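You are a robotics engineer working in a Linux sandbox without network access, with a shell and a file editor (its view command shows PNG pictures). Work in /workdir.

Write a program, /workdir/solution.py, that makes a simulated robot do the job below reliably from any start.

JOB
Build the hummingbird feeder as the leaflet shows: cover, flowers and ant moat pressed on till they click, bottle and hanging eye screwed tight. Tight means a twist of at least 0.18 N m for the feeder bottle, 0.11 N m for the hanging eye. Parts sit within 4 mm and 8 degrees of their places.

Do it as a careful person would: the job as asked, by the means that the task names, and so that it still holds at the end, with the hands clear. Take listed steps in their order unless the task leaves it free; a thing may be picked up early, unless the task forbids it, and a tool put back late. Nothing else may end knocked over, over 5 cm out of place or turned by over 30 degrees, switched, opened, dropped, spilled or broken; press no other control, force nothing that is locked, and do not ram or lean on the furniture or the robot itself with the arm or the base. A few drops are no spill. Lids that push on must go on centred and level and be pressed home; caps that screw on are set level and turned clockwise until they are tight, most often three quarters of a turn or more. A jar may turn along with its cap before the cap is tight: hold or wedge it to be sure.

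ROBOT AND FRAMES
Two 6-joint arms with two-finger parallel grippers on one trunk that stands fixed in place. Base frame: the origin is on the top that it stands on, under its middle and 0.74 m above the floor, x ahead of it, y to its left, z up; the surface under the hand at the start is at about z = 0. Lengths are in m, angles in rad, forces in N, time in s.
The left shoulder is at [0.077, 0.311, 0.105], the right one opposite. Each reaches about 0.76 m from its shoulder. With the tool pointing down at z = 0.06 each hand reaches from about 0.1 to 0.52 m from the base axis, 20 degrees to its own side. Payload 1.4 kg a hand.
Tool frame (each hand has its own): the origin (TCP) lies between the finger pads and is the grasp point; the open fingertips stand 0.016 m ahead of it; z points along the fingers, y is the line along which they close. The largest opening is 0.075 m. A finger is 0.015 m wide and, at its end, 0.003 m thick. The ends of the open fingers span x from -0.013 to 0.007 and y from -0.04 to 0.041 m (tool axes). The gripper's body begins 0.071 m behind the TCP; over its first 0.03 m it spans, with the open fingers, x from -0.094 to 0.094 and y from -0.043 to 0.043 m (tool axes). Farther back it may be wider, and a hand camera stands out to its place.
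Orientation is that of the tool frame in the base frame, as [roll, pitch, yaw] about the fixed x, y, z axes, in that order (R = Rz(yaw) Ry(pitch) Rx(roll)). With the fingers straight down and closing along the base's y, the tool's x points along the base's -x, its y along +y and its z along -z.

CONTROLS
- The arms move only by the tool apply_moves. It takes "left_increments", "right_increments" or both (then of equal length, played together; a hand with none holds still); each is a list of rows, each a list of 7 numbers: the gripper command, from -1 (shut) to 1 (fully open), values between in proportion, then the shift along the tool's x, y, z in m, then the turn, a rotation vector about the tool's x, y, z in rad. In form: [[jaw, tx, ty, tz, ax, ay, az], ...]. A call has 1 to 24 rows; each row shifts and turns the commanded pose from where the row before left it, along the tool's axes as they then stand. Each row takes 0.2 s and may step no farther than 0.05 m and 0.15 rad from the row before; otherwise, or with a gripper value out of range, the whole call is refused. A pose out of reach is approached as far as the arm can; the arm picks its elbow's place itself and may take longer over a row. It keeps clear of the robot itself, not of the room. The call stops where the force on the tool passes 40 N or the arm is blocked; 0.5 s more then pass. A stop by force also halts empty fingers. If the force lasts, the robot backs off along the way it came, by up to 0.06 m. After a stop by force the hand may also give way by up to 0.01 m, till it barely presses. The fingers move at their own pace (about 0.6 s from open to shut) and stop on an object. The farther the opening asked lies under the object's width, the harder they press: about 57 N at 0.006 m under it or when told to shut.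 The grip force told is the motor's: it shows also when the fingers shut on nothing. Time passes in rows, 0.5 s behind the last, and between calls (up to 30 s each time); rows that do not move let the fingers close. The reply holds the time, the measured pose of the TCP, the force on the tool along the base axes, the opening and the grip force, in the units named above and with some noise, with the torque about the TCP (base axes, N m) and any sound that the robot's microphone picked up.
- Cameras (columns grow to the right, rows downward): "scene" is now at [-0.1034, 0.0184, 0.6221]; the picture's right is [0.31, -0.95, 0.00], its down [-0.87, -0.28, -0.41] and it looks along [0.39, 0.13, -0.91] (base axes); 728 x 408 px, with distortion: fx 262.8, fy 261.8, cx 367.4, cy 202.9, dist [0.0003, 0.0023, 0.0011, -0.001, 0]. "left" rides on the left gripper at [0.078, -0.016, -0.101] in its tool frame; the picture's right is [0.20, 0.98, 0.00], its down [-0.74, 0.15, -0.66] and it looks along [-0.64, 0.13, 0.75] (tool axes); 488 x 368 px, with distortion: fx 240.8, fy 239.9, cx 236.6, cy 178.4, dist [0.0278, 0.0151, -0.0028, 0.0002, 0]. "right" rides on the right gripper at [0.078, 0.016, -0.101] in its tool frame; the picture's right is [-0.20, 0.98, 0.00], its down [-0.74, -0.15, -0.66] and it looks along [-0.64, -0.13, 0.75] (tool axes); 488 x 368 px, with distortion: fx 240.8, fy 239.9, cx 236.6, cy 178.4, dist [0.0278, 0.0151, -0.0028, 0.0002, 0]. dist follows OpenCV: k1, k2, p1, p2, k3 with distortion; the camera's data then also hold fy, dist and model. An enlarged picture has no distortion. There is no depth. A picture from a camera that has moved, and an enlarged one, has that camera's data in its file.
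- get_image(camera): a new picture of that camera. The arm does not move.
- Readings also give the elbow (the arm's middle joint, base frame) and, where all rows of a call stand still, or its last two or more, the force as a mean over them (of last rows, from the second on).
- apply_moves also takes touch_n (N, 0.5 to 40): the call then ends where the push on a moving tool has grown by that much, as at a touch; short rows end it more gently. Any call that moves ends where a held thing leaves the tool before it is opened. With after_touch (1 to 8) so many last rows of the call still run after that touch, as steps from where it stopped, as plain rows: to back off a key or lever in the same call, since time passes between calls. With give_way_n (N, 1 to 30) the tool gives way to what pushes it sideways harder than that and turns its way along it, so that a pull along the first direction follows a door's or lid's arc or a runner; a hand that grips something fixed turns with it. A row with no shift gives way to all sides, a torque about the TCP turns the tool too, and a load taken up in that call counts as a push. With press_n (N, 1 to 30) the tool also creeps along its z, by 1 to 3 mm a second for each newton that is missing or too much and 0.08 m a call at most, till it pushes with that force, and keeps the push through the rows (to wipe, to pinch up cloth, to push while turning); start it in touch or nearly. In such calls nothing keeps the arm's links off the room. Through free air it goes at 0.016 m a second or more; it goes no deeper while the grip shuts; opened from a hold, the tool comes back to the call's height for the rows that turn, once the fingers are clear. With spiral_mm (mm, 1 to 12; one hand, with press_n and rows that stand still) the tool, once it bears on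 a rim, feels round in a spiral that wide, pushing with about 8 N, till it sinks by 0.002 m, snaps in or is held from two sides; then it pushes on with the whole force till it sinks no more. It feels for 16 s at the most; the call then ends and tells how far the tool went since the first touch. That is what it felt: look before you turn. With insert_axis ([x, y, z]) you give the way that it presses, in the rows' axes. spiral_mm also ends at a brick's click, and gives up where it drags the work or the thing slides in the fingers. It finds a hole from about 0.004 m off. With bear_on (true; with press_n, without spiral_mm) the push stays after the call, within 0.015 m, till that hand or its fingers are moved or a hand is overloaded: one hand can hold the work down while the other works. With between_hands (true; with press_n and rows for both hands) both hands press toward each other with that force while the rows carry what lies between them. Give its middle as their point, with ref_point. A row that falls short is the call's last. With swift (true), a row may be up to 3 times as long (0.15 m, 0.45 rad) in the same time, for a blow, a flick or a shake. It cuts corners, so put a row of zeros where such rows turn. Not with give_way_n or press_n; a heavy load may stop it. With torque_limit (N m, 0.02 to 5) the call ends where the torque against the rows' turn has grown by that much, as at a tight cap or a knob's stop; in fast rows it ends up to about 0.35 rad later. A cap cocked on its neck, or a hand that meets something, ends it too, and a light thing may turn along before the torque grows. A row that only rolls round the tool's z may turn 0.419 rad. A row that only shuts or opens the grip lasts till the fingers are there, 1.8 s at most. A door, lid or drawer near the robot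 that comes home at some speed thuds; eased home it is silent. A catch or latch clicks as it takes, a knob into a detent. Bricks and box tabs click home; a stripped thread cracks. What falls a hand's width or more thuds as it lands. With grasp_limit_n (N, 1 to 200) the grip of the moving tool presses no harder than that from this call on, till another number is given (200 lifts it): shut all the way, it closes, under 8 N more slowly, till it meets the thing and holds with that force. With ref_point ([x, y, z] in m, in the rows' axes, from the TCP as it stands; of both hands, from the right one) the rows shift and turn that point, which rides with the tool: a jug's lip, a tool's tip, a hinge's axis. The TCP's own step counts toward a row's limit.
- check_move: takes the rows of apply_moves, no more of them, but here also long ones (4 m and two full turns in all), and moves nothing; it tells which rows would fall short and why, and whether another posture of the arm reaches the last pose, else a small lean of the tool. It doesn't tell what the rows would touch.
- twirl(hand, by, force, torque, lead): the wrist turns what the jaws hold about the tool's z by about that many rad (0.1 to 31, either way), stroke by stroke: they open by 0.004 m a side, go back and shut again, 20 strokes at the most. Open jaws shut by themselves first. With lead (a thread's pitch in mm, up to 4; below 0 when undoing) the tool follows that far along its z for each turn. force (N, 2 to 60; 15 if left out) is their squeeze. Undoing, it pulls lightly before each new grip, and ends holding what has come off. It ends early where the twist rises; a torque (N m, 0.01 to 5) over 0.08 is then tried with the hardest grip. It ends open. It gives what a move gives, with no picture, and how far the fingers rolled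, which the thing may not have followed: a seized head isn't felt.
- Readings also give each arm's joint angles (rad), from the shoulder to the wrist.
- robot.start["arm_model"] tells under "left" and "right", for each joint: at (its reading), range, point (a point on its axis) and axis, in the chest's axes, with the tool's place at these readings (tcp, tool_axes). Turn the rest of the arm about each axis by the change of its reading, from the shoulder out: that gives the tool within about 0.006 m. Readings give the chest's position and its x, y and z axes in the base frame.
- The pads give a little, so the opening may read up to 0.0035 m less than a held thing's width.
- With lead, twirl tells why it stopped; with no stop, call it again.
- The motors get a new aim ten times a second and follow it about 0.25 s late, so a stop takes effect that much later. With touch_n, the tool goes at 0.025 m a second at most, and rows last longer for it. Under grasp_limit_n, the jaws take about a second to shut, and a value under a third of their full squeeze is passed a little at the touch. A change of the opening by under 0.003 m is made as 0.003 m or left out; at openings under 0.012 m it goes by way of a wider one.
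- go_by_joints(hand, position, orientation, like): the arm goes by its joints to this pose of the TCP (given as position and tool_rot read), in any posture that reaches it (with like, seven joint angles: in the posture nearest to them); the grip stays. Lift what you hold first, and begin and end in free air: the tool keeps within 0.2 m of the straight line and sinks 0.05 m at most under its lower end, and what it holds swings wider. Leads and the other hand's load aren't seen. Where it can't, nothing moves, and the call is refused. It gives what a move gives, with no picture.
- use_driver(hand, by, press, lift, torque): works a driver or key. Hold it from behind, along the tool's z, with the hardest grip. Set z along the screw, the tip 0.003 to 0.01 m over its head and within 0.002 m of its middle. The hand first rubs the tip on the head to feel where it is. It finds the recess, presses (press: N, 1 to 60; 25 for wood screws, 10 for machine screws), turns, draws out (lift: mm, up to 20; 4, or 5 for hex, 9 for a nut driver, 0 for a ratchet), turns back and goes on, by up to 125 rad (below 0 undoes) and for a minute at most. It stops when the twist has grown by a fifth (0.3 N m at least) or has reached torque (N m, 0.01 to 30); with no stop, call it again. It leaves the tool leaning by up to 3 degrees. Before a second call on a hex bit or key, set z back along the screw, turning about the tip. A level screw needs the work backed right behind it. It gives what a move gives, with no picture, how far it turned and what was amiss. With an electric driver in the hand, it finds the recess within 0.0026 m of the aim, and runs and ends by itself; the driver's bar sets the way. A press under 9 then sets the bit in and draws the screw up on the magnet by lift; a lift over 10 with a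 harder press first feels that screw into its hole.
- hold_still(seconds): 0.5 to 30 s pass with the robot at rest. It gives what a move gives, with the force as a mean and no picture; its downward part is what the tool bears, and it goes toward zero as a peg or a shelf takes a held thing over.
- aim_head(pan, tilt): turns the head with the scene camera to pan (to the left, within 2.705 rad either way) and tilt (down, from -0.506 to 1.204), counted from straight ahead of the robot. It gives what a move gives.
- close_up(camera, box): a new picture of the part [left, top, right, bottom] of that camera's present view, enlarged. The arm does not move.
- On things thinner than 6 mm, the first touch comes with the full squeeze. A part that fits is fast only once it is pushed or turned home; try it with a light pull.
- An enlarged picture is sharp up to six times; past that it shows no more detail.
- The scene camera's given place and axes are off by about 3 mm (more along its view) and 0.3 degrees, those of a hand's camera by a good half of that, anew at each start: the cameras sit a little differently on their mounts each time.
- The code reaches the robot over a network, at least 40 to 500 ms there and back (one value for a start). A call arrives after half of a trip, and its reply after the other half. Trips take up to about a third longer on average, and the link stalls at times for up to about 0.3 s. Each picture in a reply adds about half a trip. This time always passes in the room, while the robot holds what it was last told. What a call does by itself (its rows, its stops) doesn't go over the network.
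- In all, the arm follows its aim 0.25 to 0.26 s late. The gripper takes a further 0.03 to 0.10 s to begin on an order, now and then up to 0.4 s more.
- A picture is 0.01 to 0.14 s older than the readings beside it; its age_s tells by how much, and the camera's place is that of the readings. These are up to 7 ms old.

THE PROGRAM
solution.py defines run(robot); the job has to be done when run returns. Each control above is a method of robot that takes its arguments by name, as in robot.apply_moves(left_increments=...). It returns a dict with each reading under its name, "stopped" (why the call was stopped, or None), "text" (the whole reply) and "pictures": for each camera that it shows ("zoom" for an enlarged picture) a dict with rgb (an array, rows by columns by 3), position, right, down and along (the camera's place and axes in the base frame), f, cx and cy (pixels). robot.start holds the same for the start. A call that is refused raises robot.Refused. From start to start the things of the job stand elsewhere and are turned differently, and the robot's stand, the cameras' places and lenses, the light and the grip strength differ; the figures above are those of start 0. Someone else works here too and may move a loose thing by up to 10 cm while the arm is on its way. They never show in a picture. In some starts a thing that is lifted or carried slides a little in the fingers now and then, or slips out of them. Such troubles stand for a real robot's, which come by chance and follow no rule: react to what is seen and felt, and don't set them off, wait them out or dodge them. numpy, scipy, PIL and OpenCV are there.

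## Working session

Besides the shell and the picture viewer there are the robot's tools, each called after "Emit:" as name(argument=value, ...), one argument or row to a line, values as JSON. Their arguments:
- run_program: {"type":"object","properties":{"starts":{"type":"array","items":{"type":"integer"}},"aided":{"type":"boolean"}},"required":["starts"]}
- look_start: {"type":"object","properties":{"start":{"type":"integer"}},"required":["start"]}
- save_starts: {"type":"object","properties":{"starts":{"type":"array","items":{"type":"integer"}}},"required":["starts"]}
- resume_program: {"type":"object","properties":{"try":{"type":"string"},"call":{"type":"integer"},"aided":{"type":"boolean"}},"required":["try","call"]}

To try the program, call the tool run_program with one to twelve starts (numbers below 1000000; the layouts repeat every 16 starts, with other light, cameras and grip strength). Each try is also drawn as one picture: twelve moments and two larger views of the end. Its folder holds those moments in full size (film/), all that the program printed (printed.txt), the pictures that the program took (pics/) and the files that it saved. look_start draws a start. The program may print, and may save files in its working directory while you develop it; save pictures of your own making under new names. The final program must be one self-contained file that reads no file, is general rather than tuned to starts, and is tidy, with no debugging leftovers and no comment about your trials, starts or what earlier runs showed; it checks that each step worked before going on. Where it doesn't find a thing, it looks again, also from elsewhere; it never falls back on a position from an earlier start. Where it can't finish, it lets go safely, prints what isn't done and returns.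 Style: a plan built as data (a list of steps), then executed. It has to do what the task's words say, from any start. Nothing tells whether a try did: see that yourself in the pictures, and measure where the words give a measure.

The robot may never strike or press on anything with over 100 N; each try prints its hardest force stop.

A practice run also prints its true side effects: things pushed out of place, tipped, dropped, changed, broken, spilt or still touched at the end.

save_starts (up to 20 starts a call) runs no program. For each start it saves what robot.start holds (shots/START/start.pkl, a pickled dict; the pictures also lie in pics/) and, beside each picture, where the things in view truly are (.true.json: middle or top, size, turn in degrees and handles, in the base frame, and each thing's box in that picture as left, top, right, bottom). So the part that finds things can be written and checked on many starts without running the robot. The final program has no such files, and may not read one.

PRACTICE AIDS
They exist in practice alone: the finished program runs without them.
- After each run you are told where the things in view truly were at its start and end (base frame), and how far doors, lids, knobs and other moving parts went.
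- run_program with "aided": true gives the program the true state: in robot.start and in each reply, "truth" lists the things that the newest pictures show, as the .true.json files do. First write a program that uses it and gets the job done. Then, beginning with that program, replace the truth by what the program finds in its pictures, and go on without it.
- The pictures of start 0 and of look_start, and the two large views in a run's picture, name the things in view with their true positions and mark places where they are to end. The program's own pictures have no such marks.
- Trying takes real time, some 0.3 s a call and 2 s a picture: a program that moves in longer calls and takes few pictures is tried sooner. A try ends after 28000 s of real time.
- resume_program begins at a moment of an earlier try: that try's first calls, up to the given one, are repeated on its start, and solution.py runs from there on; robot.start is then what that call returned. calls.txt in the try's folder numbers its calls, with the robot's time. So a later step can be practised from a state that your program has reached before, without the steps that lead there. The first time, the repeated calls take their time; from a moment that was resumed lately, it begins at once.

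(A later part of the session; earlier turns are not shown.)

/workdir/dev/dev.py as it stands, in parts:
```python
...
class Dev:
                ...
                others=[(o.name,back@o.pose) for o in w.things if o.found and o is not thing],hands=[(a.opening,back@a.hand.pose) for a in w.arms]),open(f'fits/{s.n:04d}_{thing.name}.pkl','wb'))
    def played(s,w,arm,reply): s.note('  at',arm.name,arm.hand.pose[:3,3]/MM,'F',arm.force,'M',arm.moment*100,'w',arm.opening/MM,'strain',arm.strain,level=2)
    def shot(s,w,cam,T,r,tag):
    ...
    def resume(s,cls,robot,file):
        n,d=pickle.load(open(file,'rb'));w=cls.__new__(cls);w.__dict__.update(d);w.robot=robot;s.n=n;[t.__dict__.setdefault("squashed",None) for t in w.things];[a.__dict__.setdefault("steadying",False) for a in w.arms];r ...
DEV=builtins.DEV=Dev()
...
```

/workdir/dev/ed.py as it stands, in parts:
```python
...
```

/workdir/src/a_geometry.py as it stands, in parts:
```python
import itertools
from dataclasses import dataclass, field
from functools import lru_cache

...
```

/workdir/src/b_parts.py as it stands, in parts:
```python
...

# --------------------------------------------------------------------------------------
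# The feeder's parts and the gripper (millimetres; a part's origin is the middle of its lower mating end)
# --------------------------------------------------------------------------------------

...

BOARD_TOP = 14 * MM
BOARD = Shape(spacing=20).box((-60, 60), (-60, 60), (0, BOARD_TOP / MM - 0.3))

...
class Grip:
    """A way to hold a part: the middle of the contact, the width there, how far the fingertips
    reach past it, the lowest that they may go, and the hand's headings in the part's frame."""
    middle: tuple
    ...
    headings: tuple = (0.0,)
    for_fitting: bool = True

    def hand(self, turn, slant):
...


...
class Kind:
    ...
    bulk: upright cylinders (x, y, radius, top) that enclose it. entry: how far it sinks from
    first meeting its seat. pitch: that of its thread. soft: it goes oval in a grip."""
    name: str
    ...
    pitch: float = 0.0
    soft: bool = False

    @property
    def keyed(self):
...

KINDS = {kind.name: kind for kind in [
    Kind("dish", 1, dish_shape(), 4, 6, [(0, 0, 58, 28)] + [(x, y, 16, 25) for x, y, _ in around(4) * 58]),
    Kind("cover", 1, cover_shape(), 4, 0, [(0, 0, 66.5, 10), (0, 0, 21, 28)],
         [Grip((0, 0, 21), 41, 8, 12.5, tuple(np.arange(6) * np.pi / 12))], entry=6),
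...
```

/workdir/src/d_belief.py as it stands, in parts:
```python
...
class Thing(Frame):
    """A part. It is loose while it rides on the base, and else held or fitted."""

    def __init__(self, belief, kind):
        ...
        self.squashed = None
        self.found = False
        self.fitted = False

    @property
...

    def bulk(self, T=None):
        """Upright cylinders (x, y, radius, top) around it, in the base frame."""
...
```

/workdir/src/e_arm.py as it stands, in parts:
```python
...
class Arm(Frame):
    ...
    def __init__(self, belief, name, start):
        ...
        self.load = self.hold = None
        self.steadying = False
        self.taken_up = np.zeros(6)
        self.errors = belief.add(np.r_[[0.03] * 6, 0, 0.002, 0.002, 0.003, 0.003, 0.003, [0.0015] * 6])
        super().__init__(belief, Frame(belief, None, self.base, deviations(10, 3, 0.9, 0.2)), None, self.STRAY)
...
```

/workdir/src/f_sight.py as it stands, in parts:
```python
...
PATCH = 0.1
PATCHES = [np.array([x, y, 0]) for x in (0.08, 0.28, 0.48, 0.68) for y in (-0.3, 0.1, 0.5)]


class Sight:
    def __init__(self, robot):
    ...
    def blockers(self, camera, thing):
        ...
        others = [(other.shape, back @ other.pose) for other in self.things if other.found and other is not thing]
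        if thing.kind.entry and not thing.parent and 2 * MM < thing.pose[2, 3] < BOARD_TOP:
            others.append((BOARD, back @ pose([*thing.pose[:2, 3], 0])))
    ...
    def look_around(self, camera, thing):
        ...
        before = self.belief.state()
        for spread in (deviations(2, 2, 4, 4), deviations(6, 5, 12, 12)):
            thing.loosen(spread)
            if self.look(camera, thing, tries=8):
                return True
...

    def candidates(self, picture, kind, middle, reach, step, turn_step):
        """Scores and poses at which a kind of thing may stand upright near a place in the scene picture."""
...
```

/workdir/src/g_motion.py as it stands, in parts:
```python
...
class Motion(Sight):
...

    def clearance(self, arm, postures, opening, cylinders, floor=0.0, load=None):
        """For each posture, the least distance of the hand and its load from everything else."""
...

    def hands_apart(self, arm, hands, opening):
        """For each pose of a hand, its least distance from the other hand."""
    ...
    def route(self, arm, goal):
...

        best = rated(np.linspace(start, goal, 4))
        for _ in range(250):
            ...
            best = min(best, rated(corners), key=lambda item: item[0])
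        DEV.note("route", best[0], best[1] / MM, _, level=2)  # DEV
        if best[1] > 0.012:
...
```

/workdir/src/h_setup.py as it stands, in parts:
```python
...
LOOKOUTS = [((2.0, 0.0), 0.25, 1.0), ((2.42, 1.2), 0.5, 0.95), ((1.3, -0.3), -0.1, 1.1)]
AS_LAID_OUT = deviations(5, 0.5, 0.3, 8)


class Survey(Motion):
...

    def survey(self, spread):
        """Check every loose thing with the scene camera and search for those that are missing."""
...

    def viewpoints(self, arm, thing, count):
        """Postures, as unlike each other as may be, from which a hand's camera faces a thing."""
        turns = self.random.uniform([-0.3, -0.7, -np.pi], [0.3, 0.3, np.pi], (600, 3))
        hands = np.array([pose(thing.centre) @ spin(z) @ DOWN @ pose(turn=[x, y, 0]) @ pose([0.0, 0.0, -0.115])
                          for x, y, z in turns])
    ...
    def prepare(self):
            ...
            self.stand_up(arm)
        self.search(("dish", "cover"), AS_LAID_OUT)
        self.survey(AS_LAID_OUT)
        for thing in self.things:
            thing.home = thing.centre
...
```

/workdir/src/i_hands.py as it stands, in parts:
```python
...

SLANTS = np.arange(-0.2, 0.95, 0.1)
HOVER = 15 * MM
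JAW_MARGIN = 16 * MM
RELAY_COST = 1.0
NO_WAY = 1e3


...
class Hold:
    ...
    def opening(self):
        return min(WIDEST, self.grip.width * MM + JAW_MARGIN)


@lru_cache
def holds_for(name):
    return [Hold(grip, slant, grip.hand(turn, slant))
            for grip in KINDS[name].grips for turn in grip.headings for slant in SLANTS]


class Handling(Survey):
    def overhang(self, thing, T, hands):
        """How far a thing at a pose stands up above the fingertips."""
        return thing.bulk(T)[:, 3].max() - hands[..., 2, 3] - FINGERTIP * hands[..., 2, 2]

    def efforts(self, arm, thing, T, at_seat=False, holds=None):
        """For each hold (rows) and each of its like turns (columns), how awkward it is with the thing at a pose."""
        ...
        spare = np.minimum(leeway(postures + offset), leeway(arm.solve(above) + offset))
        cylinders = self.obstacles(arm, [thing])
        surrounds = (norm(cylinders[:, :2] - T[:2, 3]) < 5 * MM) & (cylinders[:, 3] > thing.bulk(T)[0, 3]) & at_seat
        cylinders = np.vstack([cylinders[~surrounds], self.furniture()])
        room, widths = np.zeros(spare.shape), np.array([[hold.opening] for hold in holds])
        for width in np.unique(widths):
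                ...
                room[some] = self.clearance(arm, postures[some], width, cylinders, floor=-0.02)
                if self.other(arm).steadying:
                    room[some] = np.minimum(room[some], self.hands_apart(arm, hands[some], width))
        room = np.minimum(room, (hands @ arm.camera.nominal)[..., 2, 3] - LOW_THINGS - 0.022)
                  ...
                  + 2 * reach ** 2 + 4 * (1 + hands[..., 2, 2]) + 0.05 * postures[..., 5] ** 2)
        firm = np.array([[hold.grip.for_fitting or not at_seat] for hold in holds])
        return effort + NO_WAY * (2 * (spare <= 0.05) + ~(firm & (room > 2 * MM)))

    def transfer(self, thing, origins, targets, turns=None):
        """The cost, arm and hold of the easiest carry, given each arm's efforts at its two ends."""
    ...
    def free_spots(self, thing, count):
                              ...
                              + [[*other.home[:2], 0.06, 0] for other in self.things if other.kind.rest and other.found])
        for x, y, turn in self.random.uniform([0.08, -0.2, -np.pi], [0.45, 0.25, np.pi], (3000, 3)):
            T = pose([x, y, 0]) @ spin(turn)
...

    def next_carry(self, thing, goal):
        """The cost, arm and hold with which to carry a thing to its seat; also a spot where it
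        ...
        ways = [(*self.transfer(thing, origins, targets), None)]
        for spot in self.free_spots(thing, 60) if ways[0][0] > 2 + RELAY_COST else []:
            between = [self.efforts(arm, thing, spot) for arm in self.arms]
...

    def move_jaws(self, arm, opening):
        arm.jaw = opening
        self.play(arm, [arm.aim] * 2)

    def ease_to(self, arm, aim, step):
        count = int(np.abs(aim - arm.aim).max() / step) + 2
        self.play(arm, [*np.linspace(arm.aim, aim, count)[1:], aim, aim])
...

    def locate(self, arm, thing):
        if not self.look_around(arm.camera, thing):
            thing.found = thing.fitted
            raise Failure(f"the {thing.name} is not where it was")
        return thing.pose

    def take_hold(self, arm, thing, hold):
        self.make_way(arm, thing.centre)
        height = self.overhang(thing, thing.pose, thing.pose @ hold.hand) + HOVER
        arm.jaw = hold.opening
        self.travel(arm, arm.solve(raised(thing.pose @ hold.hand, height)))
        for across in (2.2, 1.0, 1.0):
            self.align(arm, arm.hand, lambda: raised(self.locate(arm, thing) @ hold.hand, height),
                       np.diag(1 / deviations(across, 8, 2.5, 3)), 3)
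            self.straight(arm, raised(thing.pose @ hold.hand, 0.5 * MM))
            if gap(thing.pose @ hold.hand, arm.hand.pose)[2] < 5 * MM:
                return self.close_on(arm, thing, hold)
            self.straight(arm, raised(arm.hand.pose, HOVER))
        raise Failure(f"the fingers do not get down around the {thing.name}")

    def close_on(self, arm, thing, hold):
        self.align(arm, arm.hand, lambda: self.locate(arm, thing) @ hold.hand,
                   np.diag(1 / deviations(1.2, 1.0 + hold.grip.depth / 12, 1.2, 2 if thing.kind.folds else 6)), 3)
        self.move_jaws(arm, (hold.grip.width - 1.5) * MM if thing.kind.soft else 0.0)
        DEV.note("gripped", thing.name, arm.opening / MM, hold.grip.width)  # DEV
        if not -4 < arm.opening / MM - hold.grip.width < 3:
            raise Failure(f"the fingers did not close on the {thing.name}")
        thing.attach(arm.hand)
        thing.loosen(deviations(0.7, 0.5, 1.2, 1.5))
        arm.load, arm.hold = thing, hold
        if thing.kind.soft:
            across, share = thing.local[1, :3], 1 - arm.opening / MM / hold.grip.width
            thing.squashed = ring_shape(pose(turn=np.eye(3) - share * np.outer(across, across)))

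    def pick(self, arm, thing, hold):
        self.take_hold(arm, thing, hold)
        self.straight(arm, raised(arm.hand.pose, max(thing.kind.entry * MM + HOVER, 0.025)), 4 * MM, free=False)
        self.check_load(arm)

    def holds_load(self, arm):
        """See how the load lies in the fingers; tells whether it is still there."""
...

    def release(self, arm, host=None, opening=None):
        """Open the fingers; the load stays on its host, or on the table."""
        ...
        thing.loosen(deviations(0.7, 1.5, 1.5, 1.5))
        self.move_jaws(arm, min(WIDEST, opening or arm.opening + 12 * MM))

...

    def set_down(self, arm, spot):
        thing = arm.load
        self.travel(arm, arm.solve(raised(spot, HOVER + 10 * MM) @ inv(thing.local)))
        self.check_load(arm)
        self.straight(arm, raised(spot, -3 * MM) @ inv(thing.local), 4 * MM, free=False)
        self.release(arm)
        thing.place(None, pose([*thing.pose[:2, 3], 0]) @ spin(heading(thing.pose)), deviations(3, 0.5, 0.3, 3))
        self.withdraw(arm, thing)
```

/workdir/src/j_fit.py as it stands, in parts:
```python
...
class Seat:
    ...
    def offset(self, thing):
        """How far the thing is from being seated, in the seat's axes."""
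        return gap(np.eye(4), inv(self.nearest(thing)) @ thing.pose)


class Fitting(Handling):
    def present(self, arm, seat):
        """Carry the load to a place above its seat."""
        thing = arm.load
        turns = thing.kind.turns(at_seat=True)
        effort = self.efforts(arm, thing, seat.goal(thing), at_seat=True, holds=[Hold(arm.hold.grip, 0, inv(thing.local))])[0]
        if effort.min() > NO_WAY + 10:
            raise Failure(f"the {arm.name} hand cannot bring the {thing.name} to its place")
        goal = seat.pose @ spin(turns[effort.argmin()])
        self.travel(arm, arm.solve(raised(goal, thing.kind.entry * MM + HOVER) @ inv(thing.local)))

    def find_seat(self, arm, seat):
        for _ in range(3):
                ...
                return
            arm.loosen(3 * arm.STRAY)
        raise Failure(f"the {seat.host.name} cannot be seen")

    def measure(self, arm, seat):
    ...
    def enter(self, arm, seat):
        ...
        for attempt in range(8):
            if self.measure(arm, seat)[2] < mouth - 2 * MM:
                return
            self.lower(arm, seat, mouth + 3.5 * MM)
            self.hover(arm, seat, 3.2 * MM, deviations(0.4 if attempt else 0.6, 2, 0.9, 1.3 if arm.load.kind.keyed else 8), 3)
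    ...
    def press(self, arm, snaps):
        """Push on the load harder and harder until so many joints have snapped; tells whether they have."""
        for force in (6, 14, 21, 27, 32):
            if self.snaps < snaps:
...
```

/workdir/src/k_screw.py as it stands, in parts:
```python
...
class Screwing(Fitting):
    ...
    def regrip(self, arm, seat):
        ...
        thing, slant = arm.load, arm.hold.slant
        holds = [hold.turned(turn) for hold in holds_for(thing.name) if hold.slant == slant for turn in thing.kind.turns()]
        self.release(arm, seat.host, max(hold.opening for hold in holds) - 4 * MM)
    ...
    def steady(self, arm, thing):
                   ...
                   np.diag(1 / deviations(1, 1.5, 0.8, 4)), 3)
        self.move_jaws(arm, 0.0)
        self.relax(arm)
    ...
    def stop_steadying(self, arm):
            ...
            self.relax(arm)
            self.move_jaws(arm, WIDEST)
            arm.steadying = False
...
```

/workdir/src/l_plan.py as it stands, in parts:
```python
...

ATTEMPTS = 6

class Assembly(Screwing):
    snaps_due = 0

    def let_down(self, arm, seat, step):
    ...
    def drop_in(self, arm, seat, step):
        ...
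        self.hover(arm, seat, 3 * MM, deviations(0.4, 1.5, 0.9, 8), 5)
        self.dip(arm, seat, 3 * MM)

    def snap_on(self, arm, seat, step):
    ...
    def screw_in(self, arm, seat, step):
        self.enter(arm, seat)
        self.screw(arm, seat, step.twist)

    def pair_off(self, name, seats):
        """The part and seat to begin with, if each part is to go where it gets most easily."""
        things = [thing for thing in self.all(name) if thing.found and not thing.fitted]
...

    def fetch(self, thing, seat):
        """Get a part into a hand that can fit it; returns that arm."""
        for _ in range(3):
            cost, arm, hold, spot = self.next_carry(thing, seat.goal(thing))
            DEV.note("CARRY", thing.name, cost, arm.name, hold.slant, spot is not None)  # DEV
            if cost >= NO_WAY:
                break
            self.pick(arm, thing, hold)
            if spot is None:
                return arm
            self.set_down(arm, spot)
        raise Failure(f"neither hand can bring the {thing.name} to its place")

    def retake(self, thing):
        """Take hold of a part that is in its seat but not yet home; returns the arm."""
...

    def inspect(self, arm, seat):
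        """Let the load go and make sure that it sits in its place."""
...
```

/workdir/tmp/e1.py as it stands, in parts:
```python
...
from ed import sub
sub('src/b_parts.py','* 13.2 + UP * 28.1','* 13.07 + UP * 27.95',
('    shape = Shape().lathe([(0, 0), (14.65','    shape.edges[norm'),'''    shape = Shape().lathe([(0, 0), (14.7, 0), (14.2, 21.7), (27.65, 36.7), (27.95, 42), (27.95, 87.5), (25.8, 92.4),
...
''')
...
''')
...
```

```bash
cd /workdir && cp -r src tmp/src_031 && python3 - <<'E'
import sys;sys.path.insert(0,'dev')
from ed import sub
sub('src/b_parts.py',
'''reach past it, the lowest that they may go, and the hand's headings in the part's frame."""''',
'''reach past it, the lowest that they may go, the hand's headings in the part's frame, and
    how ill it suits the fitting of the part."""''',
'    for_fitting: bool = True\n','    handicap: float = 0.0\n',
'BOARD_TOP = 14 * MM\n','NO_WAY = 1e3  # the cost of what cannot be done\nBOARD_TOP = 14 * MM\n',
'''    first meeting its seat. pitch: that of its thread. soft: it goes oval in a grip."""''',
'''    first meeting its seat. pitch: that of its thread. soft: it goes oval in a grip. leans: the
    angles (degrees) at which it may come to rest after a fall."""''',
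'    soft: bool = False\n','    soft: bool = False\n    leans: tuple = ()\n',
('\n\nKINDS = {',None),'''
    def stances(self, step, fallen):
        """The ways in which it may be turned where it rests, a step (rad) apart."""
        period = 2 * np.pi / self.folds if self.folds else step
        stances = []
        for angle in (0, *self.leans) if fallen else (0,):
            tipped = pose(turn=[angle * DEG, 0, 0])
            rolls = np.arange(4) * period / 4 if angle % 180 and self.keyed else [0.0]
            headings = np.arange(0, (2 * np.pi if angle % 180 else period) - 1e-6, step)
            stances += [spin(turn) @ tipped @ spin(roll) for turn in headings for roll in rolls]
        return stances


KINDS = {kind.name: kind for kind in [
    Kind("dish", 1, dish_shape(), 4, 6, [(0, 0, 58, 28)] + [(x, y, 16, 25) for x, y, _ in around(4) * 58]),
    Kind("cover", 1, cover_shape(), 4, 0, [(0, 0, 66.5, 10), (0, 0, 21, 28)],
         [Grip((0, 0, 21), 41, 8, 12.5, tuple(np.arange(6) * np.pi / 12))], entry=6, leans=(15,)),
    Kind("moat", 1, moat_shape(), 0, 0, [(0, 0, 25, 33)],
         [Grip((0, 0, 24), 50, 9, 12)], entry=11.5, leans=(25, 51, 90, 155, 180)),
    Kind("valve", 1, valve_shape(), 0, 0, [(0, 0, 27, 4), (0, 0, 14, 18)],
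         [Grip((0, 0, 13), 28, 7, 6)], entry=14, leans=(25,)),
    Kind("bottle", 1, bottle_shape(), 0, 4, [(0, 0, 28.5, 98), (0, 0, 6, 109)],
         [Grip((0, 0, 68), 55.5, 12, 45)], entry=15, pitch=3, leans=(90,)),
    Kind("perch", 4, perch_shape(), 1, 0, [(0, 0, 8, 10), (17, 0, 8, 10), (32, -12, 10, 10), (32, 12, 10, 10)],
         [Grip((32.5, 13, 5), 6.8, 4, 1, (np.pi / 2,)), Grip((32.5, -13, 5), 6.8, 4, 1, (-np.pi / 2,)),
          Grip((18, 0, 5), 5.4, 4, 1, (np.pi,), NO_WAY), Grip((14, 0, 5), 5.4, 4, 1, (0.0,), NO_WAY)],
         entry=13, leans=(25,)),
    Kind("flower", 4, flower_shape(), 6, 6, [(0, 0, 15, 19)],
         [Grip((0, 0, 17.5), 28, 6, 10.5)], entry=7.4, leans=(58, 180)),
    Kind("ring", 1, ring_shape(), 0, 21, [(0, 0, 14.5, 4)],
         [Grip((0, 0, 3), 29, 2, 1)], entry=17.5, soft=True, leans=(25, 50)),
    Kind("eye", 1, eye_shape(), 2, 4, [(0, 0, 16.5, 45)],
         [Grip((0, 0, 32), 5.7, 10, 15), Grip((0, 0, 28), 31.5, 5.5, 15, (np.pi / 2,), NO_WAY),
          Grip((0, 0, 28), 31.5, 2, 15, (np.pi / 2,), 5)], entry=10, pitch=1.25, leans=(95,)),
]}
''')
sub('src/d_belief.py',
'''    """A part. It is loose while it rides on the base, and else held or fitted."""''',
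'''    """A part. It is loose while it rides on the base, and else held or in its seat. It is fastened
    once it has been pressed or screwed home, and fitted once that has been checked."""''',
'        self.found = False\n        self.fitted = False\n','        self.home = None\n        self.found = self.fastened = self.fitted = False\n',
('    def bulk(self, T=None):',None),'''    def bottom(self, T):
        """The height of its lowest point at a pose."""
        edges = self.kind.shape.edges
        return (apply(T, edges[:, :3])[:, 2] - edges[:, 12]).min()

    def posts(self, T=None):
        """Thin upright cylinders that reach up to its edges."""
        edges = self.kind.shape.edges
        points = apply(self.pose if T is None else T, edges[:, :3]) + UP * edges[:, 12:13]
        points = points[np.argsort(-points[:, 2])]
        points = points[np.unique(np.round(points[:, :2] / 0.005), axis=0, return_index=True)[1]]
        return np.insert(points, 2, MM, axis=1)

    def bulk(self, T=None):
        """Upright cylinders (x, y, radius, top) around it, in the base frame."""
        T = self.pose if T is None else T
        if lean(T) > 10 * DEG:
            return self.posts(T)
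        bulk = np.array(self.kind.bulk) * MM
        tops = apply(T, bulk[:, [0, 1, 3]])
        return np.c_[tops[:, :2], bulk[:, 2], tops[:, 2]]
''')
sub('src/e_arm.py',
'        self.steadying = False\n','        self.steadying = False\n        self.mishaps = []  # postures in which it has failed to take hold\n')
sub('src/f_sight.py',
'for y in (-0.3, 0.1, 0.5)]\n','for y in (-0.3, 0.1, 0.5)]\nAS_LAID_OUT = deviations(5, 0.5, 0.3, 8)\nAS_FALLEN = deviations(12, 15, 14, 14)\n',
'if thing.kind.entry and not thing.parent and 2 * MM < thing.pose[2, 3] < BOARD_TOP:',
'if thing.kind.entry and thing.kind.rest and 2 * MM < thing.pose[2, 3] < BOARD_TOP and lean(thing.pose) < 0.3:',
'''        for spread in (deviations(2, 2, 4, 4), deviations(6, 5, 12, 12)):
            thing.loosen(spread)
            if self.look(camera, thing, tries=8):''','''        for spread, tries in ((deviations(2, 2, 4, 4), 8), (deviations(6, 6, 14, 14), 20)):
            thing.loosen(spread)
            if self.look(camera, thing, tries):''',
('    def candidates(self',None),'''    def candidates(self, camera, picture, kind, middle, reach, step, fallen):
        """Scores and poses, best first, at which a kind of thing may rest with its centre near a place."""
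        back, moves = inv(camera.pose), grid(reach, step)
        if kind.shape.plain:
            width = int(2 * kind.shape.radius * picture.f / norm(apply(back, middle))) + 1
            share = cv2.blur(picture.colour(kind.shape.colour), (width, width))
            pixels = picture.project(apply(back, middle + moves))
            moves = moves[(picture.sample(share, pixels[None])[0] > 0.06) & picture.contains(pixels)]
        board = [(BOARD, back @ pose([*middle[:2], 0]))] if kind.entry and kind.rest and not fallen else []
        found = []
        for stance in kind.stances((15 if step > MM else 7.5) * DEG, fallen) if len(moves) else []:
            T = pose(middle) @ stance @ pose(-kind.shape.centre)
            score = picture.scores(kind.shape, back @ T, moves @ back[:3, :3].T, step, board)
            for _ in range(kind.count + 1):
                best = score.argmax()
                found.append((score[best], pose(moves[best]) @ T))
                score = np.where(norm(moves - moves[best]) < kind.shape.radius, 0, score)
        found = [(score, T) for score, T in found if score > 0.1 and not self.is_taken(camera, kind, T)]
        return sorted(found, key=lambda item: -item[0])

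    def is_taken(self, camera, kind, T):
        """Whether the camera sees a known thing of the same colour there."""
        eye = camera.pose[:3, 3]
        ray = unit(apply(T, kind.shape.centre) - eye)
        return any(norm(np.cross(thing.centre - eye, ray)) < 15 * MM
                   for thing in self.things if thing.found and thing.kind.shape.colour == kind.shape.colour)

    def recognise(self, camera, thing, place, reach, fallen):
        """Look closely whether a thing that is not found rests with its centre near a place, and how."""
        shape, spread = thing.kind.shape, AS_FALLEN if fallen else AS_LAID_OUT
        picture = self.snap(camera, place + around(8) @ camera.pose[:3, :3].T * (shape.radius + reach + 7 * MM))
        before, fits = (thing.parent, thing.nominal, self.belief.state()), []
        for _, T in self.candidates(camera, picture, thing.kind, place, reach, reach / (8 + 4 * fallen), fallen)[:3 + 9 * fallen]:
            for _ in range(1 + fallen):
                thing.place(None, T, spread)
                fit = picture.fit(shape, thing.seen_from(camera)[0], thing.spread_from(camera), self.blockers(camera, thing))
                start, T = T, camera.pose @ fit.pose
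            if fit.support > SURE + 0.1 * fallen and fit.count > 30 and not self.is_taken(camera, thing.kind, T):
                fits.append((fit, start))
        DEV.note("recognise", camera.name, thing.name, fallen, place / MM, np.array([10 * f.support for f, _ in fits]))  # DEV
        if fits:
            fit, T = max(fits, key=lambda item: item[0].support * item[0].count ** 0.1)
            thing.place(None, T, spread)
            thing.found = True
            self.take_in(picture, camera, thing, shape, fit)
            DEV.looked(self, picture, camera, thing, fit.pose, fit, 0)  # DEV
        else:
            thing.parent, thing.nominal = before[:2]
            self.belief.restore(before[2])
            DEV.missed(picture, camera, thing, place)  # DEV
        return thing.found

    def search(self, camera, names, patches, fallen=False):
        """Search patches of the table for the things of these names that are not found."""
        found = {name: [] for name in names if not all(thing.found for thing in self.all(name))}
        for middle in patches if found else []:
            halves = middle + around(2, np.pi / 2) * PATCH
            picture = self.snap(camera, np.vstack([half + around(8) * (PATCH + 0.09) for half in halves]))
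            for name, half in itertools.product(found, halves):
                kind = KINDS[name]
                height = 25 * MM if fallen else kind.rest * MM + kind.shape.centre[2]
                found[name] += self.candidates(camera, picture, kind, np.r_[half[:2], height], PATCH, 2.5 * MM, fallen)
        for name, scored in found.items():
            tried = []
            for _, T in sorted(scored, key=lambda item: -item[0]):
                missing = [thing for thing in self.all(name) if not thing.found]
                place = apply(T, KINDS[name].shape.centre)
                if missing and len(tried) <= KINDS[name].count + 5 and all(norm(place - other) > 20 * MM for other in tried):
                    tried.append(place)
                    self.recognise(camera, missing[0], place, (15 if fallen else 8) * MM, fallen)
''')
sub('src/g_motion.py',
('    def clearance(self','    def hands_apart'),'''    def keep_out(self, arm, postures, spheres):
        """For each posture, how far the arm is from what the robot refuses, which goes by its
        readings: a hand at the pole or at a mounting plate, or a wrist over its own base."""
        frames = link_frames(arm.base, postures + arm.reading - arm.posture)
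        zones = [(0, 0, 0.038, 1)] + [(either.base[0, 3], either.base[1, 3] + y, 0.046, 0.058)
                                      for either in self.arms for y in (-0.076, 0, 0.076)]
        wrist_out = ((frames[:, 5, :3, 3] - arm.base[:3, 3]) * frames[:, 0, :3, 0]).sum(1)
        return np.minimum(distances(carried(frames[:, 6], spheres), np.array(zones)), wrist_out - 0.05)

    def clearance(self, arm, postures, opening, cylinders, floor=0.0, load=None):
        """For each posture, the least distance of the hand and its load from everything else."""
        frames, spheres = link_frames(arm.base, postures), hand_spheres(arm, opening)
        allowed = self.keep_out(arm, postures, spheres)
        if load:
            points = load.shape.edges[:, :3]
            points = points[np.unique(np.round(points / 0.012), axis=0, return_index=True)[1]]
            spheres = np.vstack([spheres, np.c_[apply(load.local, points), np.full(len(points), 2 * MM)]])
        spheres, (upper_arm, forearm) = carried(frames[:, 6], spheres), np.split(self.link_spheres(frames), 2, 1)
        bulky = spheres[:, spheres[0, :, 3] > 0.02]
        from_self = norm(bulky[:, :, None, :3] - upper_arm[:, None, :, :3]) - bulky[:, :, None, 3] - 0.04
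        return np.min([distances(spheres, cylinders), distances(forearm, cylinders), from_self.min((1, 2)),
                       (spheres[..., 2] - spheres[..., 3]).min(1) - floor, allowed], 0)

''',
('        best = rated(np.linspace(start, goal, 4))','        DEV.note("route"'),'''        direct = np.linspace(start, goal, 4)
        best = rated(direct)
        shortenings = 20 * (best[1] > 0)
        for _ in range(300):
            corners = best[2].copy()
            if best[1]:
                corners[1:3] += self.random.normal([0, -0.7, -0.2, 0, 0, 0], 0.5, (2, 6)) * self.random.choice([0.05, 0.12, 0.3])
            elif shortenings:
                corners += (direct - corners) * self.random.choice([0, 0, 0.2, 0.5], (4, 6))
                shortenings -= 1
            else:
                break
            corners[1:3] = np.clip(corners[1:3], JOINT_RANGES[:, 0] + 0.14, JOINT_RANGES[:, 1] - 0.14)
            best = min(best, rated(corners), key=lambda item: item[0])
''')
sub('src/h_setup.py',
'AS_LAID_OUT = deviations(5, 0.5, 0.3, 8)\n','',
('    def survey(self','    def viewpoints'),'''    def missing(self):
        return [thing for thing in self.things if not thing.found]

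    def survey(self, after_fall=False):
        """Check every loose thing with the scene camera and search for those that are missing."""
        unchecked = [thing for thing in self.things if thing.found and not thing.parent]
        for lookout in LOOKOUTS:
            swings, pan, tilt = lookout
            for arm, swing in sorted(zip(self.arms, swings), key=lambda item: abs(item[0].hand.pose[1, 3])):
                self.park(arm, swing)
            self.robot.aim_head(pan=pan, tilt=tilt)
            self.snap(self.scene, np.array(PATCHES))
            while unchecked:
                thing = unchecked.pop()
                thing.found = self.look(self.scene, thing) or thing.fitted
            self.search(self.scene, KINDS, PATCHES)
            if after_fall or lookout is LOOKOUTS[-1]:
                self.search(self.scene, KINDS, PATCHES, fallen=True)
            if not self.missing():
                return

    def hunt(self, thing):
        """Look for a thing with the hands' cameras, from several sides of where it was last."""
        for arm in sorted(self.arms, key=lambda arm: norm(thing.centre - arm.base[:3, 3])):
            for posture in [] if arm.load else self.viewpoints(arm, thing, 3):
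                self.stand_aside(self.other(arm))
                arm.jaw = WIDEST
                self.travel(arm, posture)
                thing.found = self.look_around(arm.camera, thing)
                self.search(arm.camera, [thing.name], [thing.centre], fallen=True)
                if thing.found:
                    return

''',
'pose([0.0, 0.0, -0.115])','pose(UP * -0.115)',
'self.search(("dish", "cover"), AS_LAID_OUT)\n        self.survey(AS_LAID_OUT)\n',
'''self.search(self.scene, ("dish", "cover"), PATCHES)
        self.survey()
        for thing in self.all("dish") + self.all("cover"):
            if not thing.found:
                raise Failure(f"the {thing.name} cannot be found")
''')
sub('src/i_hands.py',
'SLANTS = np.arange(-0.2, 0.95, 0.1)\n','SLANTS = [*np.arange(-0.2, 0.95, 0.1), 1.1, 1.3, 1.5, -0.5, -0.8, -1.1, -1.4]\n',
'NO_WAY = 1e3\n','FULL_SQUEEZE, SOFT_SQUEEZE = 200, 3  # newtons\n',
'''JAW_MARGIN)


@lru''','''JAW_MARGIN)

    @property
    def makeshift(self):
        """Whether it will only do for picking up a part that has fallen over."""
        return self.grip.depth < 3 or not -0.3 < self.slant < 1.0


def over(hand, height):
    """A hand's pose raised within the plane of its fingers."""
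    up = unit(UP - hand[:3, 1] * hand[2, 1])
    return pose(up * height / up[2]) @ hand


@lru''',
('        cylinders = self.obstacles(arm, [thing])\n','        room, widths'),'''        hosts = [other for other in self.things if other.found and other is not thing and not at_seat
                 and distances(np.r_[apply(T, thing.kind.shape.centre)[:2], 0, 0][None], other.bulk()) < 0]
        cylinders = self.obstacles(arm, [thing, *hosts])
        surrounds = (norm(cylinders[:, :2] - T[:2, 3]) < 5 * MM) & (cylinders[:, 3] > thing.bulk(T)[0, 3]) & at_seat
        cylinders = np.vstack([cylinders[~surrounds], self.furniture(), *[host.posts() for host in hosts]])
        cylinders = cylinders[(cylinders[:, 3] > thing.bottom(T) + 1.5 * MM) | (not hosts)]
''',
'''                if self.other(arm).steadying:
''','''                fingers = carried(hands[some], hand_spheres(arm, width))
                room[some] *= (fingers[..., 2] - fingers[..., 3]).min(1) > min(thing.bottom(T), 0.04) - MM
                if self.other(arm).steadying:
''',
('        firm = np.array','    def transfer'),'''        effort += sum(3 * np.exp(-norm(postures - mishap) ** 2) for mishap in arm.mishaps)
        effort += np.array([[hold.grip.handicap * at_seat] for hold in holds])
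        return effort + NO_WAY * (2 * (spare <= 0.05) + (room <= 2 * MM))

''',
('        for x, y, turn in self.random.uniform([0.08','    def next_carry'),'''        stance = pose(turn=thing.pose) if lean(thing.pose) > 45 * DEG else np.eye(4)
        for x, y, turn in self.random.uniform([0.08, -0.2, -np.pi], [0.45, 0.25, np.pi], (3000, 3)):
            T = pose([x, y, -thing.bottom(stance)]) @ spin(turn) @ stance
            if distances(thing.bulk(T)[:, [0, 1, 3, 2]] * [1, 1, 0, 1], cylinders) > 0.012:
                spots.append(T)
            if len(spots) == count:
                break
        return spots

''',
'''        for spot in self.free_spots(thing, 60) if ways[0][0] > 2 + RELAY_COST else []:''',
'''        top_heavy = thing.kind.rest and not thing.kind.soft
        for spot in self.free_spots(thing, 60) if ways[0][0] > (NO_WAY if top_heavy else 2 + RELAY_COST) else []:''',
'''    def ease_to(self''','''    def squeeze(self, arm, force):
        """Shut the fingers and wait until they rest."""
        arm.jaw = 0.0
        for _ in range(1 if force == FULL_SQUEEZE else 6):
            before = arm.opening
            self.play(arm, [arm.aim] * 2, grasp_limit_n=force)
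            if before - arm.opening < 0.5 * MM:
                break

    def ease_to(self''',
'''        arm.jaw = opening
        self.play(arm, [arm.aim] * 2)''','''        arm.jaw = opening
        self.play(arm, [arm.aim] * 2)
        if arm.gentle:
            self.play(arm, [arm.aim], grasp_limit_n=FULL_SQUEEZE)
            arm.gentle = False''',
'''        arm.jaw = 0.0
        for _ in range(1 if force == FULL_SQUEEZE else 6):''','''        arm.jaw, arm.gentle = 0.0, force < FULL_SQUEEZE
        for _ in range(6 if arm.gentle else 1):''',
'def move_jaws','def open_jaws','self.move_jaws(arm, min','self.open_jaws(arm, min',
('    def locate(self','    def close_on'),'''    def locate(self, arm, thing):
        thing.found = self.look_around(arm.camera, thing)
        if not (thing.found or not thing.fitted and self.recognise(arm.camera, thing, thing.centre, 30 * MM, True)):
            thing.found = thing.fitted
            raise Failure(f"the {thing.name} is not where it was")
        return thing.pose

    def grip_pose(self, arm, thing, hold):
        """Look where the hand has to go for a hold on a thing that it has come close to."""
        hand = self.locate(arm, thing) @ hold.hand
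        step = gap(arm.hand.pose, hand)
        if norm(step[3:]) > 20 * DEG or norm(step[:2]) > 12 * MM + 0.4 * abs(step[2]):
            raise Failure(f"the {thing.name} does not lie as it did")
        return hand

    def take_hold(self, arm, thing, hold):
        self.make_way(arm, thing.centre)
        height = max(0.0, self.overhang(thing, thing.pose, thing.pose @ hold.hand)) + HOVER
        arm.jaw = hold.opening
        arm.mishaps.append(arm.solve(thing.pose @ hold.hand))
        self.travel(arm, arm.solve(over(thing.pose @ hold.hand, height)))
        for across in (2.2, 1.0, 1.0):
            self.align(arm, arm.hand, lambda: over(self.grip_pose(arm, thing, hold), height),
                       np.diag(1 / deviations(across, 8, 2.5, 3)), 3)
            self.straight(arm, raised(thing.pose @ hold.hand, 0.5 * MM))
            if gap(thing.pose @ hold.hand, arm.hand.pose)[2] < 5 * MM:
                self.close_on(arm, thing, hold)
                arm.mishaps.pop()
                return
            self.straight(arm, over(arm.hand.pose, HOVER))
        raise Failure(f"the fingers do not get down around the {thing.name}")

''',
'lambda: self.locate(arm, thing) @ hold.hand,','lambda: self.grip_pose(arm, thing, hold),',
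'self.move_jaws(arm, (hold.grip.width - 1.5) * MM if thing.kind.soft else 0.0)','self.squeeze(arm, SOFT_SQUEEZE if thing.kind.soft else FULL_SQUEEZE)',
'if not -4 < arm.opening','if not (-10 if thing.kind.soft else -4) < arm.opening',
'1 - arm.opening / MM / hold.grip.width','1 - (arm.opening / MM + 0.7) / hold.grip.width',
'''        self.take_hold(arm, thing, hold)
        self.straight(arm, raised''','''        self.take_hold(arm, thing, hold)
        thing.fastened = False
        self.straight(arm, raised''',
('    def holds_load','    def release'),'''    def feels_load(self, arm):
        return arm.opening > 0.3 * arm.hold.grip.width * MM

    def check_load(self, arm):
        """See how the load lies in the fingers."""
        if not self.feels_load(arm):
            raise Failure(f"the {arm.load.name} has slipped from the fingers")
        if not self.look_around(arm.camera, arm.load):
            raise Failure(f"the {arm.load.name} cannot be made out in the fingers")

''',
('    def set_down',None),'''    def set_down(self, arm, spot):
        thing = arm.load
        self.make_way(arm, spot[:3, 3])
        self.travel(arm, arm.solve(raised(spot, HOVER + 10 * MM) @ inv(thing.local)))
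        self.look_around(arm.camera, thing)
        self.straight(arm, raised(spot, -3 * MM) @ inv(thing.local), 4 * MM, free=False)
        self.release(arm)
        thing.place(None, pose([*thing.pose[:2, 3], spot[2, 3]], spin(heading(thing.pose @ inv(spot))) @ spot),
                    AS_FALLEN / 3 if lean(spot) > 0.1 else deviations(3, 0.5, 0.3, 3))
        self.withdraw(arm, thing)

    def easiest(self, arm, poses, at_seat=False):
        """Of some poses for the load as it is held, and their like turns, the cost, pose and turn of the easiest."""
        thing = arm.load
        efforts = np.array([self.efforts(arm, thing, T, at_seat, [Hold(arm.hold.grip, 0, inv(thing.local))])[0] for T in poses])
        best, turn = np.unravel_index(efforts.argmin(), efforts.shape)
        return efforts.min(), poses[best], spin(thing.kind.turns(at_seat)[turn])

    def put_aside(self, arm):
        """Set the load down on the bare table."""
        spots = self.free_spots(arm.load, 40)
        cost, spot, turn = self.easiest(arm, spots) if spots else (NO_WAY, None, None)
        if cost >= NO_WAY:
            raise Failure(f"there is no room to set the {arm.load.name} down")
        self.straight(arm, raised(arm.hand.pose, HOVER), free=False)
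        self.set_down(arm, spot @ turn)
''')
sub('src/e_arm.py','        self.steadying = False\n','        self.steadying = self.gentle = False\n')
sub('src/j_fit.py',
'''        return gap(np.eye(4), inv(self.nearest(thing)) @ thing.pose)
''','''        return gap(np.eye(4), inv(self.nearest(thing)) @ thing.pose)

    def contains(self, thing, depth=2 * MM):
        """Whether the thing has gone into the seat's mouth by that depth at least."""
        offset = self.offset(thing)
        return norm(offset[:2]) < 4.5 * MM and norm(offset[3:]) < 25 * DEG and -5 * MM < offset[2] < thing.kind.entry * MM - depth

    def bears(self, thing):
        """Whether the thing sits in its place."""
        offset = self.offset(thing)
        return norm(offset[:3]) < 3.2 * MM and norm(offset[3:]) < 7 * DEG
''',
('        turns = thing.kind.turns(at_seat=True)\n','    def find_seat'),'''        cost, _, turn = self.easiest(arm, [seat.goal(thing)], at_seat=True)
        if cost > NO_WAY + 10:
            raise Failure(f"the {arm.name} hand cannot bring the {thing.name} to its place")
        self.make_way(arm, seat.pose[:3, 3])
        self.travel(arm, arm.solve(raised(seat.pose @ turn, thing.kind.entry * MM + HOVER) @ inv(thing.local)))

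''',
'''            arm.loosen(3 * arm.STRAY)
        raise Failure(f"the {seat.host.name} cannot be seen")''','''            arm.loosen(3 * arm.STRAY)
        if not self.look_around(arm.camera, seat.host):
            raise Failure(f"the {seat.host.name} cannot be seen")''',
'''            if self.measure(arm, seat)[2] < mouth - 2 * MM:
                return
''','''            height = self.measure(arm, seat)[2]
            if seat.contains(arm.load):
                return
            if height < mouth - 2 * MM:
                self.straight(arm, raised(arm.hand.pose, mouth + 3.5 * MM - height), free=False)
''',
'(6, 14, 21, 27, 32)','(6, 14, 21, 27, 32, 36)')
sub('src/k_screw.py',
'self.move_jaws(arm, 0.0)','self.squeeze(arm, FULL_SQUEEZE)','self.move_jaws(arm, WIDEST)','self.open_jaws(arm, WIDEST)',
'''holds = [hold.turned(turn) for hold in holds_for(thing.name) if hold.slant == slant for turn in thing.kind.turns()]''',
'''holds = [hold.turned(turn) for hold in holds_for(thing.name) if hold.slant == slant and hold.grip.depth > 3
                 for turn in thing.kind.turns()]''')
sub('src/l_plan.py',
'        self.dip(arm, seat, 3 * MM)\n','        self.dip(arm, seat, 0.0)\n',
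'''        self.screw(arm, seat, step.twist)
''','''        self.screw(arm, seat, step.twist)
        if self.snaps < self.snaps_due and not self.press(arm, self.snaps_due):
            raise Failure(f"the {seat.host.name} has come loose")
''',
('    def fetch(self','    def retake'),'''    def fetch(self, thing, seat):
        """Get a part into a hand that can fit it; returns that arm."""
        for _ in range(4):
            cost, arm, hold, spot = self.next_carry(thing, seat.goal(thing))
            DEV.note("CARRY", thing.name, cost, arm.name, hold.slant, spot is not None)  # DEV
            if cost >= NO_WAY + 15:
                break
            self.pick(arm, thing, hold)
            if spot is None:
                return arm
            self.set_down(arm, spot)
        raise Failure(f"neither hand can bring the {thing.name} to its place")

''',
('    def inspect(self','\n\n# ------'),'''    def stand_in(self, arm, seat):
        """Leave the load standing in the mouth of its seat."""
        thing = arm.load
        self.approach(arm, seat)
        self.enter(arm, seat)
        self.lower(arm, seat, 3 * MM)
        self.release(arm, seat.host, arm.hold.opening)
        self.withdraw(arm, thing)

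    def approach(self, arm, seat):
        offset = seat.offset(arm.load)
        if norm(offset[:2]) > 8 * MM or norm(offset[3:]) > 25 * DEG or offset[2] > arm.load.kind.entry * MM + 2 * HOVER:
            self.present(arm, seat)

    def inspect(self, arm, seat):
        """Let the load go and look how it sits."""
        thing = arm.load
        self.release(arm, seat.host, arm.hold.opening)
        self.stop_steadying(self.other(arm))
        self.withdraw(arm, thing)
        if thing.kind.soft:
            thing.place(seat.host, seat.local, deviations(0.5, 2, 3, 1))
        self.find_seat(arm, seat)
        self.locate(arm, thing)
        DEV.note("off", thing.name, seat.offset(thing)[:3] / MM, seat.offset(thing)[3:] / DEG, self.snaps)  # DEV

    def install(self, thing, seat, step):
        arm = next((arm for arm in self.arms if arm.load is thing), None)
        if not arm and thing.spread_from(seat.host)[2, 2] > (3 * MM) ** 2:
            self.hunt(thing)
        if not thing.found:
            raise Failure(f"the {thing.name} cannot be found")
        if arm or not (seat.bears(thing) and (thing.fastened or step.method in (Assembly.let_down, Assembly.drop_in))):
            arm = arm or (self.retake(thing) if seat.contains(thing) else self.fetch(thing, seat))
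            if thing.kind.pitch and arm.hold.makeshift:
                self.stand_in(arm, seat)
                arm = self.retake(thing)
            if step.steadied:
                self.steady(self.other(arm), seat.host)
            self.approach(arm, seat)
            step.method(self, arm, seat, step)
            thing.fastened = True
            self.inspect(arm, seat)
        if not seat.bears(thing):
            raise Failure(f"the {thing.name} does not sit in its place")
        thing.attach(seat.host)
        thing.fitted, self.snaps_due = True, max(self.snaps, self.snaps_due)
        for arm in self.arms:
            arm.mishaps.clear()

    def trace_fall(self, arm, seat):
        """Look for a load that has slipped out: in its seat, and then straight below."""
        thing = arm.load
        self.release(arm, None, arm.hold.opening)
        T, entry = thing.pose, thing.kind.entry
        if norm(seat.offset(thing)[:2]) < 8 * MM:
            thing.place(seat.host, inv(seat.host.pose) @ raised(seat.nearest(thing), entry * MM / 4), deviations(1, entry / 4, 3, 4))
        else:
            at_home = norm((thing.centre - thing.home)[:2]) < 20 * MM
            thing.place(None, raised(T, thing.kind.rest * MM * at_home - thing.bottom(T)), deviations(2, 2, 3, 8))
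        self.get_clear(arm)
        with suppress(Failure):
            self.locate(arm, thing)

    def let_go(self, arm, seat):
        """Leave the load where it is safe: in its seat if it has got that far, else on the table."""
        thing = arm.load
        if seat.contains(thing):
            self.release(arm, seat.host, arm.hold.opening)
            self.withdraw(arm, thing)
        else:
            self.put_aside(arm)

    def recover(self, seat, afresh):
        """After a failure, bring the hands into the clear and find what is missing. A hand keeps its
        load, unless the part is to be taken afresh."""
        for arm in self.arms:
            self.relax(arm)
            self.stop_steadying(arm)
        dropped = False
        for arm in self.arms:
            if arm.load:
                self.squeeze(arm, SOFT_SQUEEZE if arm.gentle else FULL_SQUEEZE)
                if not self.feels_load(arm):
                    self.trace_fall(arm, seat)
                    dropped = True
                elif not self.look_around(arm.camera, arm.load) or afresh:
                    self.let_go(arm, seat)
            else:
                self.get_clear(arm)
        if self.missing():
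            self.survey(after_fall=dropped or afresh)
        for thing in self.missing():
            self.hunt(thing)

    def carry_out(self, step):
        host = self.all(step.host)[0]
        landmarks = tuple(thing for thing in self.things if thing.name == step.landmarks)
        seats, failures = [Seat(host, place, landmarks) for place in step.places], 0
        thing, self.seat = None, seats[0]
        while seats:
            try:
                if failures:
                    self.recover(self.seat, afresh=failures % 2 == 0)
                if not (thing and thing.found and not thing.fitted):
                    thing, self.seat = self.pair_off(step.part, seats)
                self.install(thing, self.seat, step)
                seats, failures = [seat for seat in seats if seat is not self.seat], 0
                DEV.checkpoint(self, f"{step.part}{len(seats)}")  # DEV
            except Failure as failure:
                failures += 1
                DEV.failed(self, failure)  # DEV
                if failures == ATTEMPTS:
                    raise

    def finish(self):
        """Let go of everything and take the hands away."""
        for arm in self.arms:
            with suppress(Failure):
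                self.stop_steadying(arm)
        for arm in self.arms:
            with suppress(Failure):
                if arm.load and self.feels_load(arm):
                    self.let_go(arm, self.seat)
            with suppress(Failure):
                if arm.load:
                    self.release(arm)
                self.get_clear(arm)
                self.stand_aside(arm)
''',
'ATTEMPTS = 6','ATTEMPTS = 8','    snaps_due = 0\n','    snaps_due = 0  # how many snap joints the fitted parts have\n    seat = None  # the one being worked on\n')
sub('src/a_geometry.py','import itertools\n','import itertools\nfrom contextlib import suppress\n')
sub('dev/dev.py',
'[a.__dict__.setdefault("steadying",False) for a in w.arms]','[a.__dict__.setdefault(k,v) for a in w.arms for k,v in dict(steadying=False,gentle=False,mishaps=[]).items()];[t.__dict__.setdefault("fastened",False) for t in w.things]',
'    def played(','''    def missed(s,P,cam,thing,place):
        if s.log:
            cv2.imwrite(f'fits/{s.n:04d}_miss{thing.name}.jpg',P.rgb[:,:,::-1])
            pickle.dump(dict(png=cv2.imencode('.png',P.rgb)[1],f=P.f,middle=P.middle,cam=cam.name,campose=cam.pose,name=thing.name,place=place),open(f'fits/{s.n:04d}_miss{thing.name}.pk','wb'))
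    def played(''')
E
grep -n 'move_jaws\|holds_load\|for_fitting' src/*.py; python3 dev/build.py tmp/b.py && python3 -m pyflakes tmp/b.py 2>&1 | head; grep -h 'CHECKPOINT flower0' runs/031_start{6,8,10,11}/log.txt runs/030_start5/log.txt
```

```text
2227 lines
python3.13: No module named pyflakes
 544  869.4 CHECKPOINT flower0 call 544
 508  878.9 CHECKPOINT flower0 call 508
 544  776.6 CHECKPOINT flower0 call 544
 522  729.7 CHECKPOINT flower0 call 522
 575  934.7 CHECKPOINT flower0 call 575
```

```bash
cd /workdir && python3 - <<'E'
import sys;sys.path.insert(0,'dev')
from ed import sub
sub('src/l_plan.py','thing.spread_from(seat.host)[2, 2]','thing.spread_from(None)[2, 2]')
E
cat > dev/drops.py <<'E'
"""Test harness: lets a carried part fall on purpose, to practise the recovery."""
from dev import *
import l_plan
from l_plan import *
class Clumsy(Assembly):
    drops=();phase=None
    def pick(s,*a):
        s.phase='lift'
        try: super().pick(*a)
        finally: s.phase=None
    def present(s,*a):
        s.phase='carry'
        try: super().present(*a)
        finally: s.phase=None
    def lower(s,*a):
        s.phase='seat'
        try: super().lower(*a)
        finally: s.phase=None
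    def play(s,arm,aims,**o):
        if s.drops and arm.load and len(aims)>3 and s.drops[0][:2]==(arm.load.name,s.phase):
            k=max(2,int(len(aims)*s.drops[0][2]));DEV.say('DROP',s.drops.pop(0))
            super().play(arm,aims[:k-1]);arm.jaw=min(WIDEST,arm.hold.grip.width*MM+7*MM)
            super().play(arm,[aims[k-1]]*3);DEV.say('from',arm.load.centre/MM);arm.jaw=0.0;super().play(arm,[aims[k-1]]);arm.lose_aim();return True
        return super().play(arm,aims,**o)
def start_number(): return int(re.search(r'start(\d+)',os.getcwd()).group(1))
def practise(robot,parts,drops,w=None):
    if w is None:
        w=Clumsy(DEV.begin(robot));w.prepare();DEV.checkpoint(w,'cal')
    w.drops=list(drops)
    for step in PLAN:
        n=parts.count(step.part)
        if n:
            step=Step(**{**step.__dict__,'places':step.places[:4],'landmarks':step.landmarks if parts.count('perch')==4 else ''})
            try: w.carry_out(step);DEV.say('done',step.part)
            except Failure as f:
                DEV.say('GAVE UP',step.part);break
    w.finish()
E
cat > tmp/t.py <<'E'
import sys;sys.path.insert(0,'/workdir/dev')
from drops import *
import io;DEV.log=io.StringIO()
w=DEV.resume(Assembly,None,'runs/031_start8/cp_cover0.pkl');rng=np.random.default_rng(1)
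cover=w.all('cover')[0];bottle=w.all('bottle')[0];moat=w.all('moat')[0]
for step in PLAN[3:]:
    th=w.all(step.part)[0];seat=Seat(w.all(step.host)[0],step.places[0]);t=time.time()
    c,a,h,s=w.next_carry(th,seat.goal(th));print(step.part,'normal',round(c,2),a.name,round(h.slant,1),s is not None,round(time.time()-t,1),'s',len(th.kind.stances(15*DEG,True)))
    for ln in th.kind.leans:
        R=[]
        for k in range(8):
            st=spin(k*np.pi/4)@pose(turn=[ln*DEG,0,0]);th.place(None,pose([0.27,-0.05 if step.part=='moat' else 0.3,-th.bottom(st)])@st,AS_FALLEN)
            c,a,h,s=w.next_carry(th,seat.goal(th));R.append(f'{c:.0f}{a.name[0]}{h.slant:.1f}{"*"*(s is not None)}')
        print('  ',ln,*R,round(time.time()-t),'s')
    th.place(seat.host,seat.local,AS_LAID_OUT/10)
E
python3 tmp/t.py
```

```text
flower normal 2.41 left -0.1 False 0.0 s 104
   58 1007l0.4 1007l0.5 1007l0.6 1007l0.5 1007l0.4 1007l0.4 1040r0.7 1007l0.4 18 s
   180 3077r0.9 3077r0.9 3077r0.9 3077r0.9 3077r0.9 3077r0.9 3077r0.9 3077r0.9 30 s
ring normal 1.64 left 0.1 False 0.1 s 49
   25 2l0.3 2l0.3 2l0.3 2l0.3 2l0.3 2l0.2 2l-0.2 2l-0.2 1 s
   50 2l0.7 3l0.6 2l0.6 2l0.5 2l0.5 2l0.4 3l-0.5 2l-0.5 2 s
bottle normal 1.37 left 0.2 False 0.1 s 25
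   90 7r-1.1 1008l1.1 8l1.3* 6l1.5* 4l0.9 4l-1.1 1008l-0.8 4l-1.1 29 s
moat normal 2.89 right 0.6 False 0.1 s 98
   25 2l0.5 2l0.5 2l0.4 2l0.3 2l0.3 2l0.3 2l0.3 2l0.4 2 s
   51 3r0.6 2r0.6 2l0.7 2l0.5 2l-0.5 2l-0.5 2l0.5 2l0.6 3 s
   90 4r0.8 4r0.9 4r1.1 4l1.1 4l-1.1 4r0.9 4l0.9 4l1.1 60 s
   155 1012r1.5 1012r1.5 3017l1.1 1012l1.5 3014l1.5 1012r1.5 1012r1.5 1013l1.5 118 s
   180 3019r1.5 3019r1.5 3019r1.5 3019r1.5 3019r1.5 3019r1.5 3019r1.5 3019r1.5 178 s
eye normal 2.04 left 0.4 False 0.1 s 36
   95 1013l0.8 1018l1.3 10l1.3 10l1.3 10l1.3 9l0.9 1025l-1.4* 10l-1.1 9 s
```

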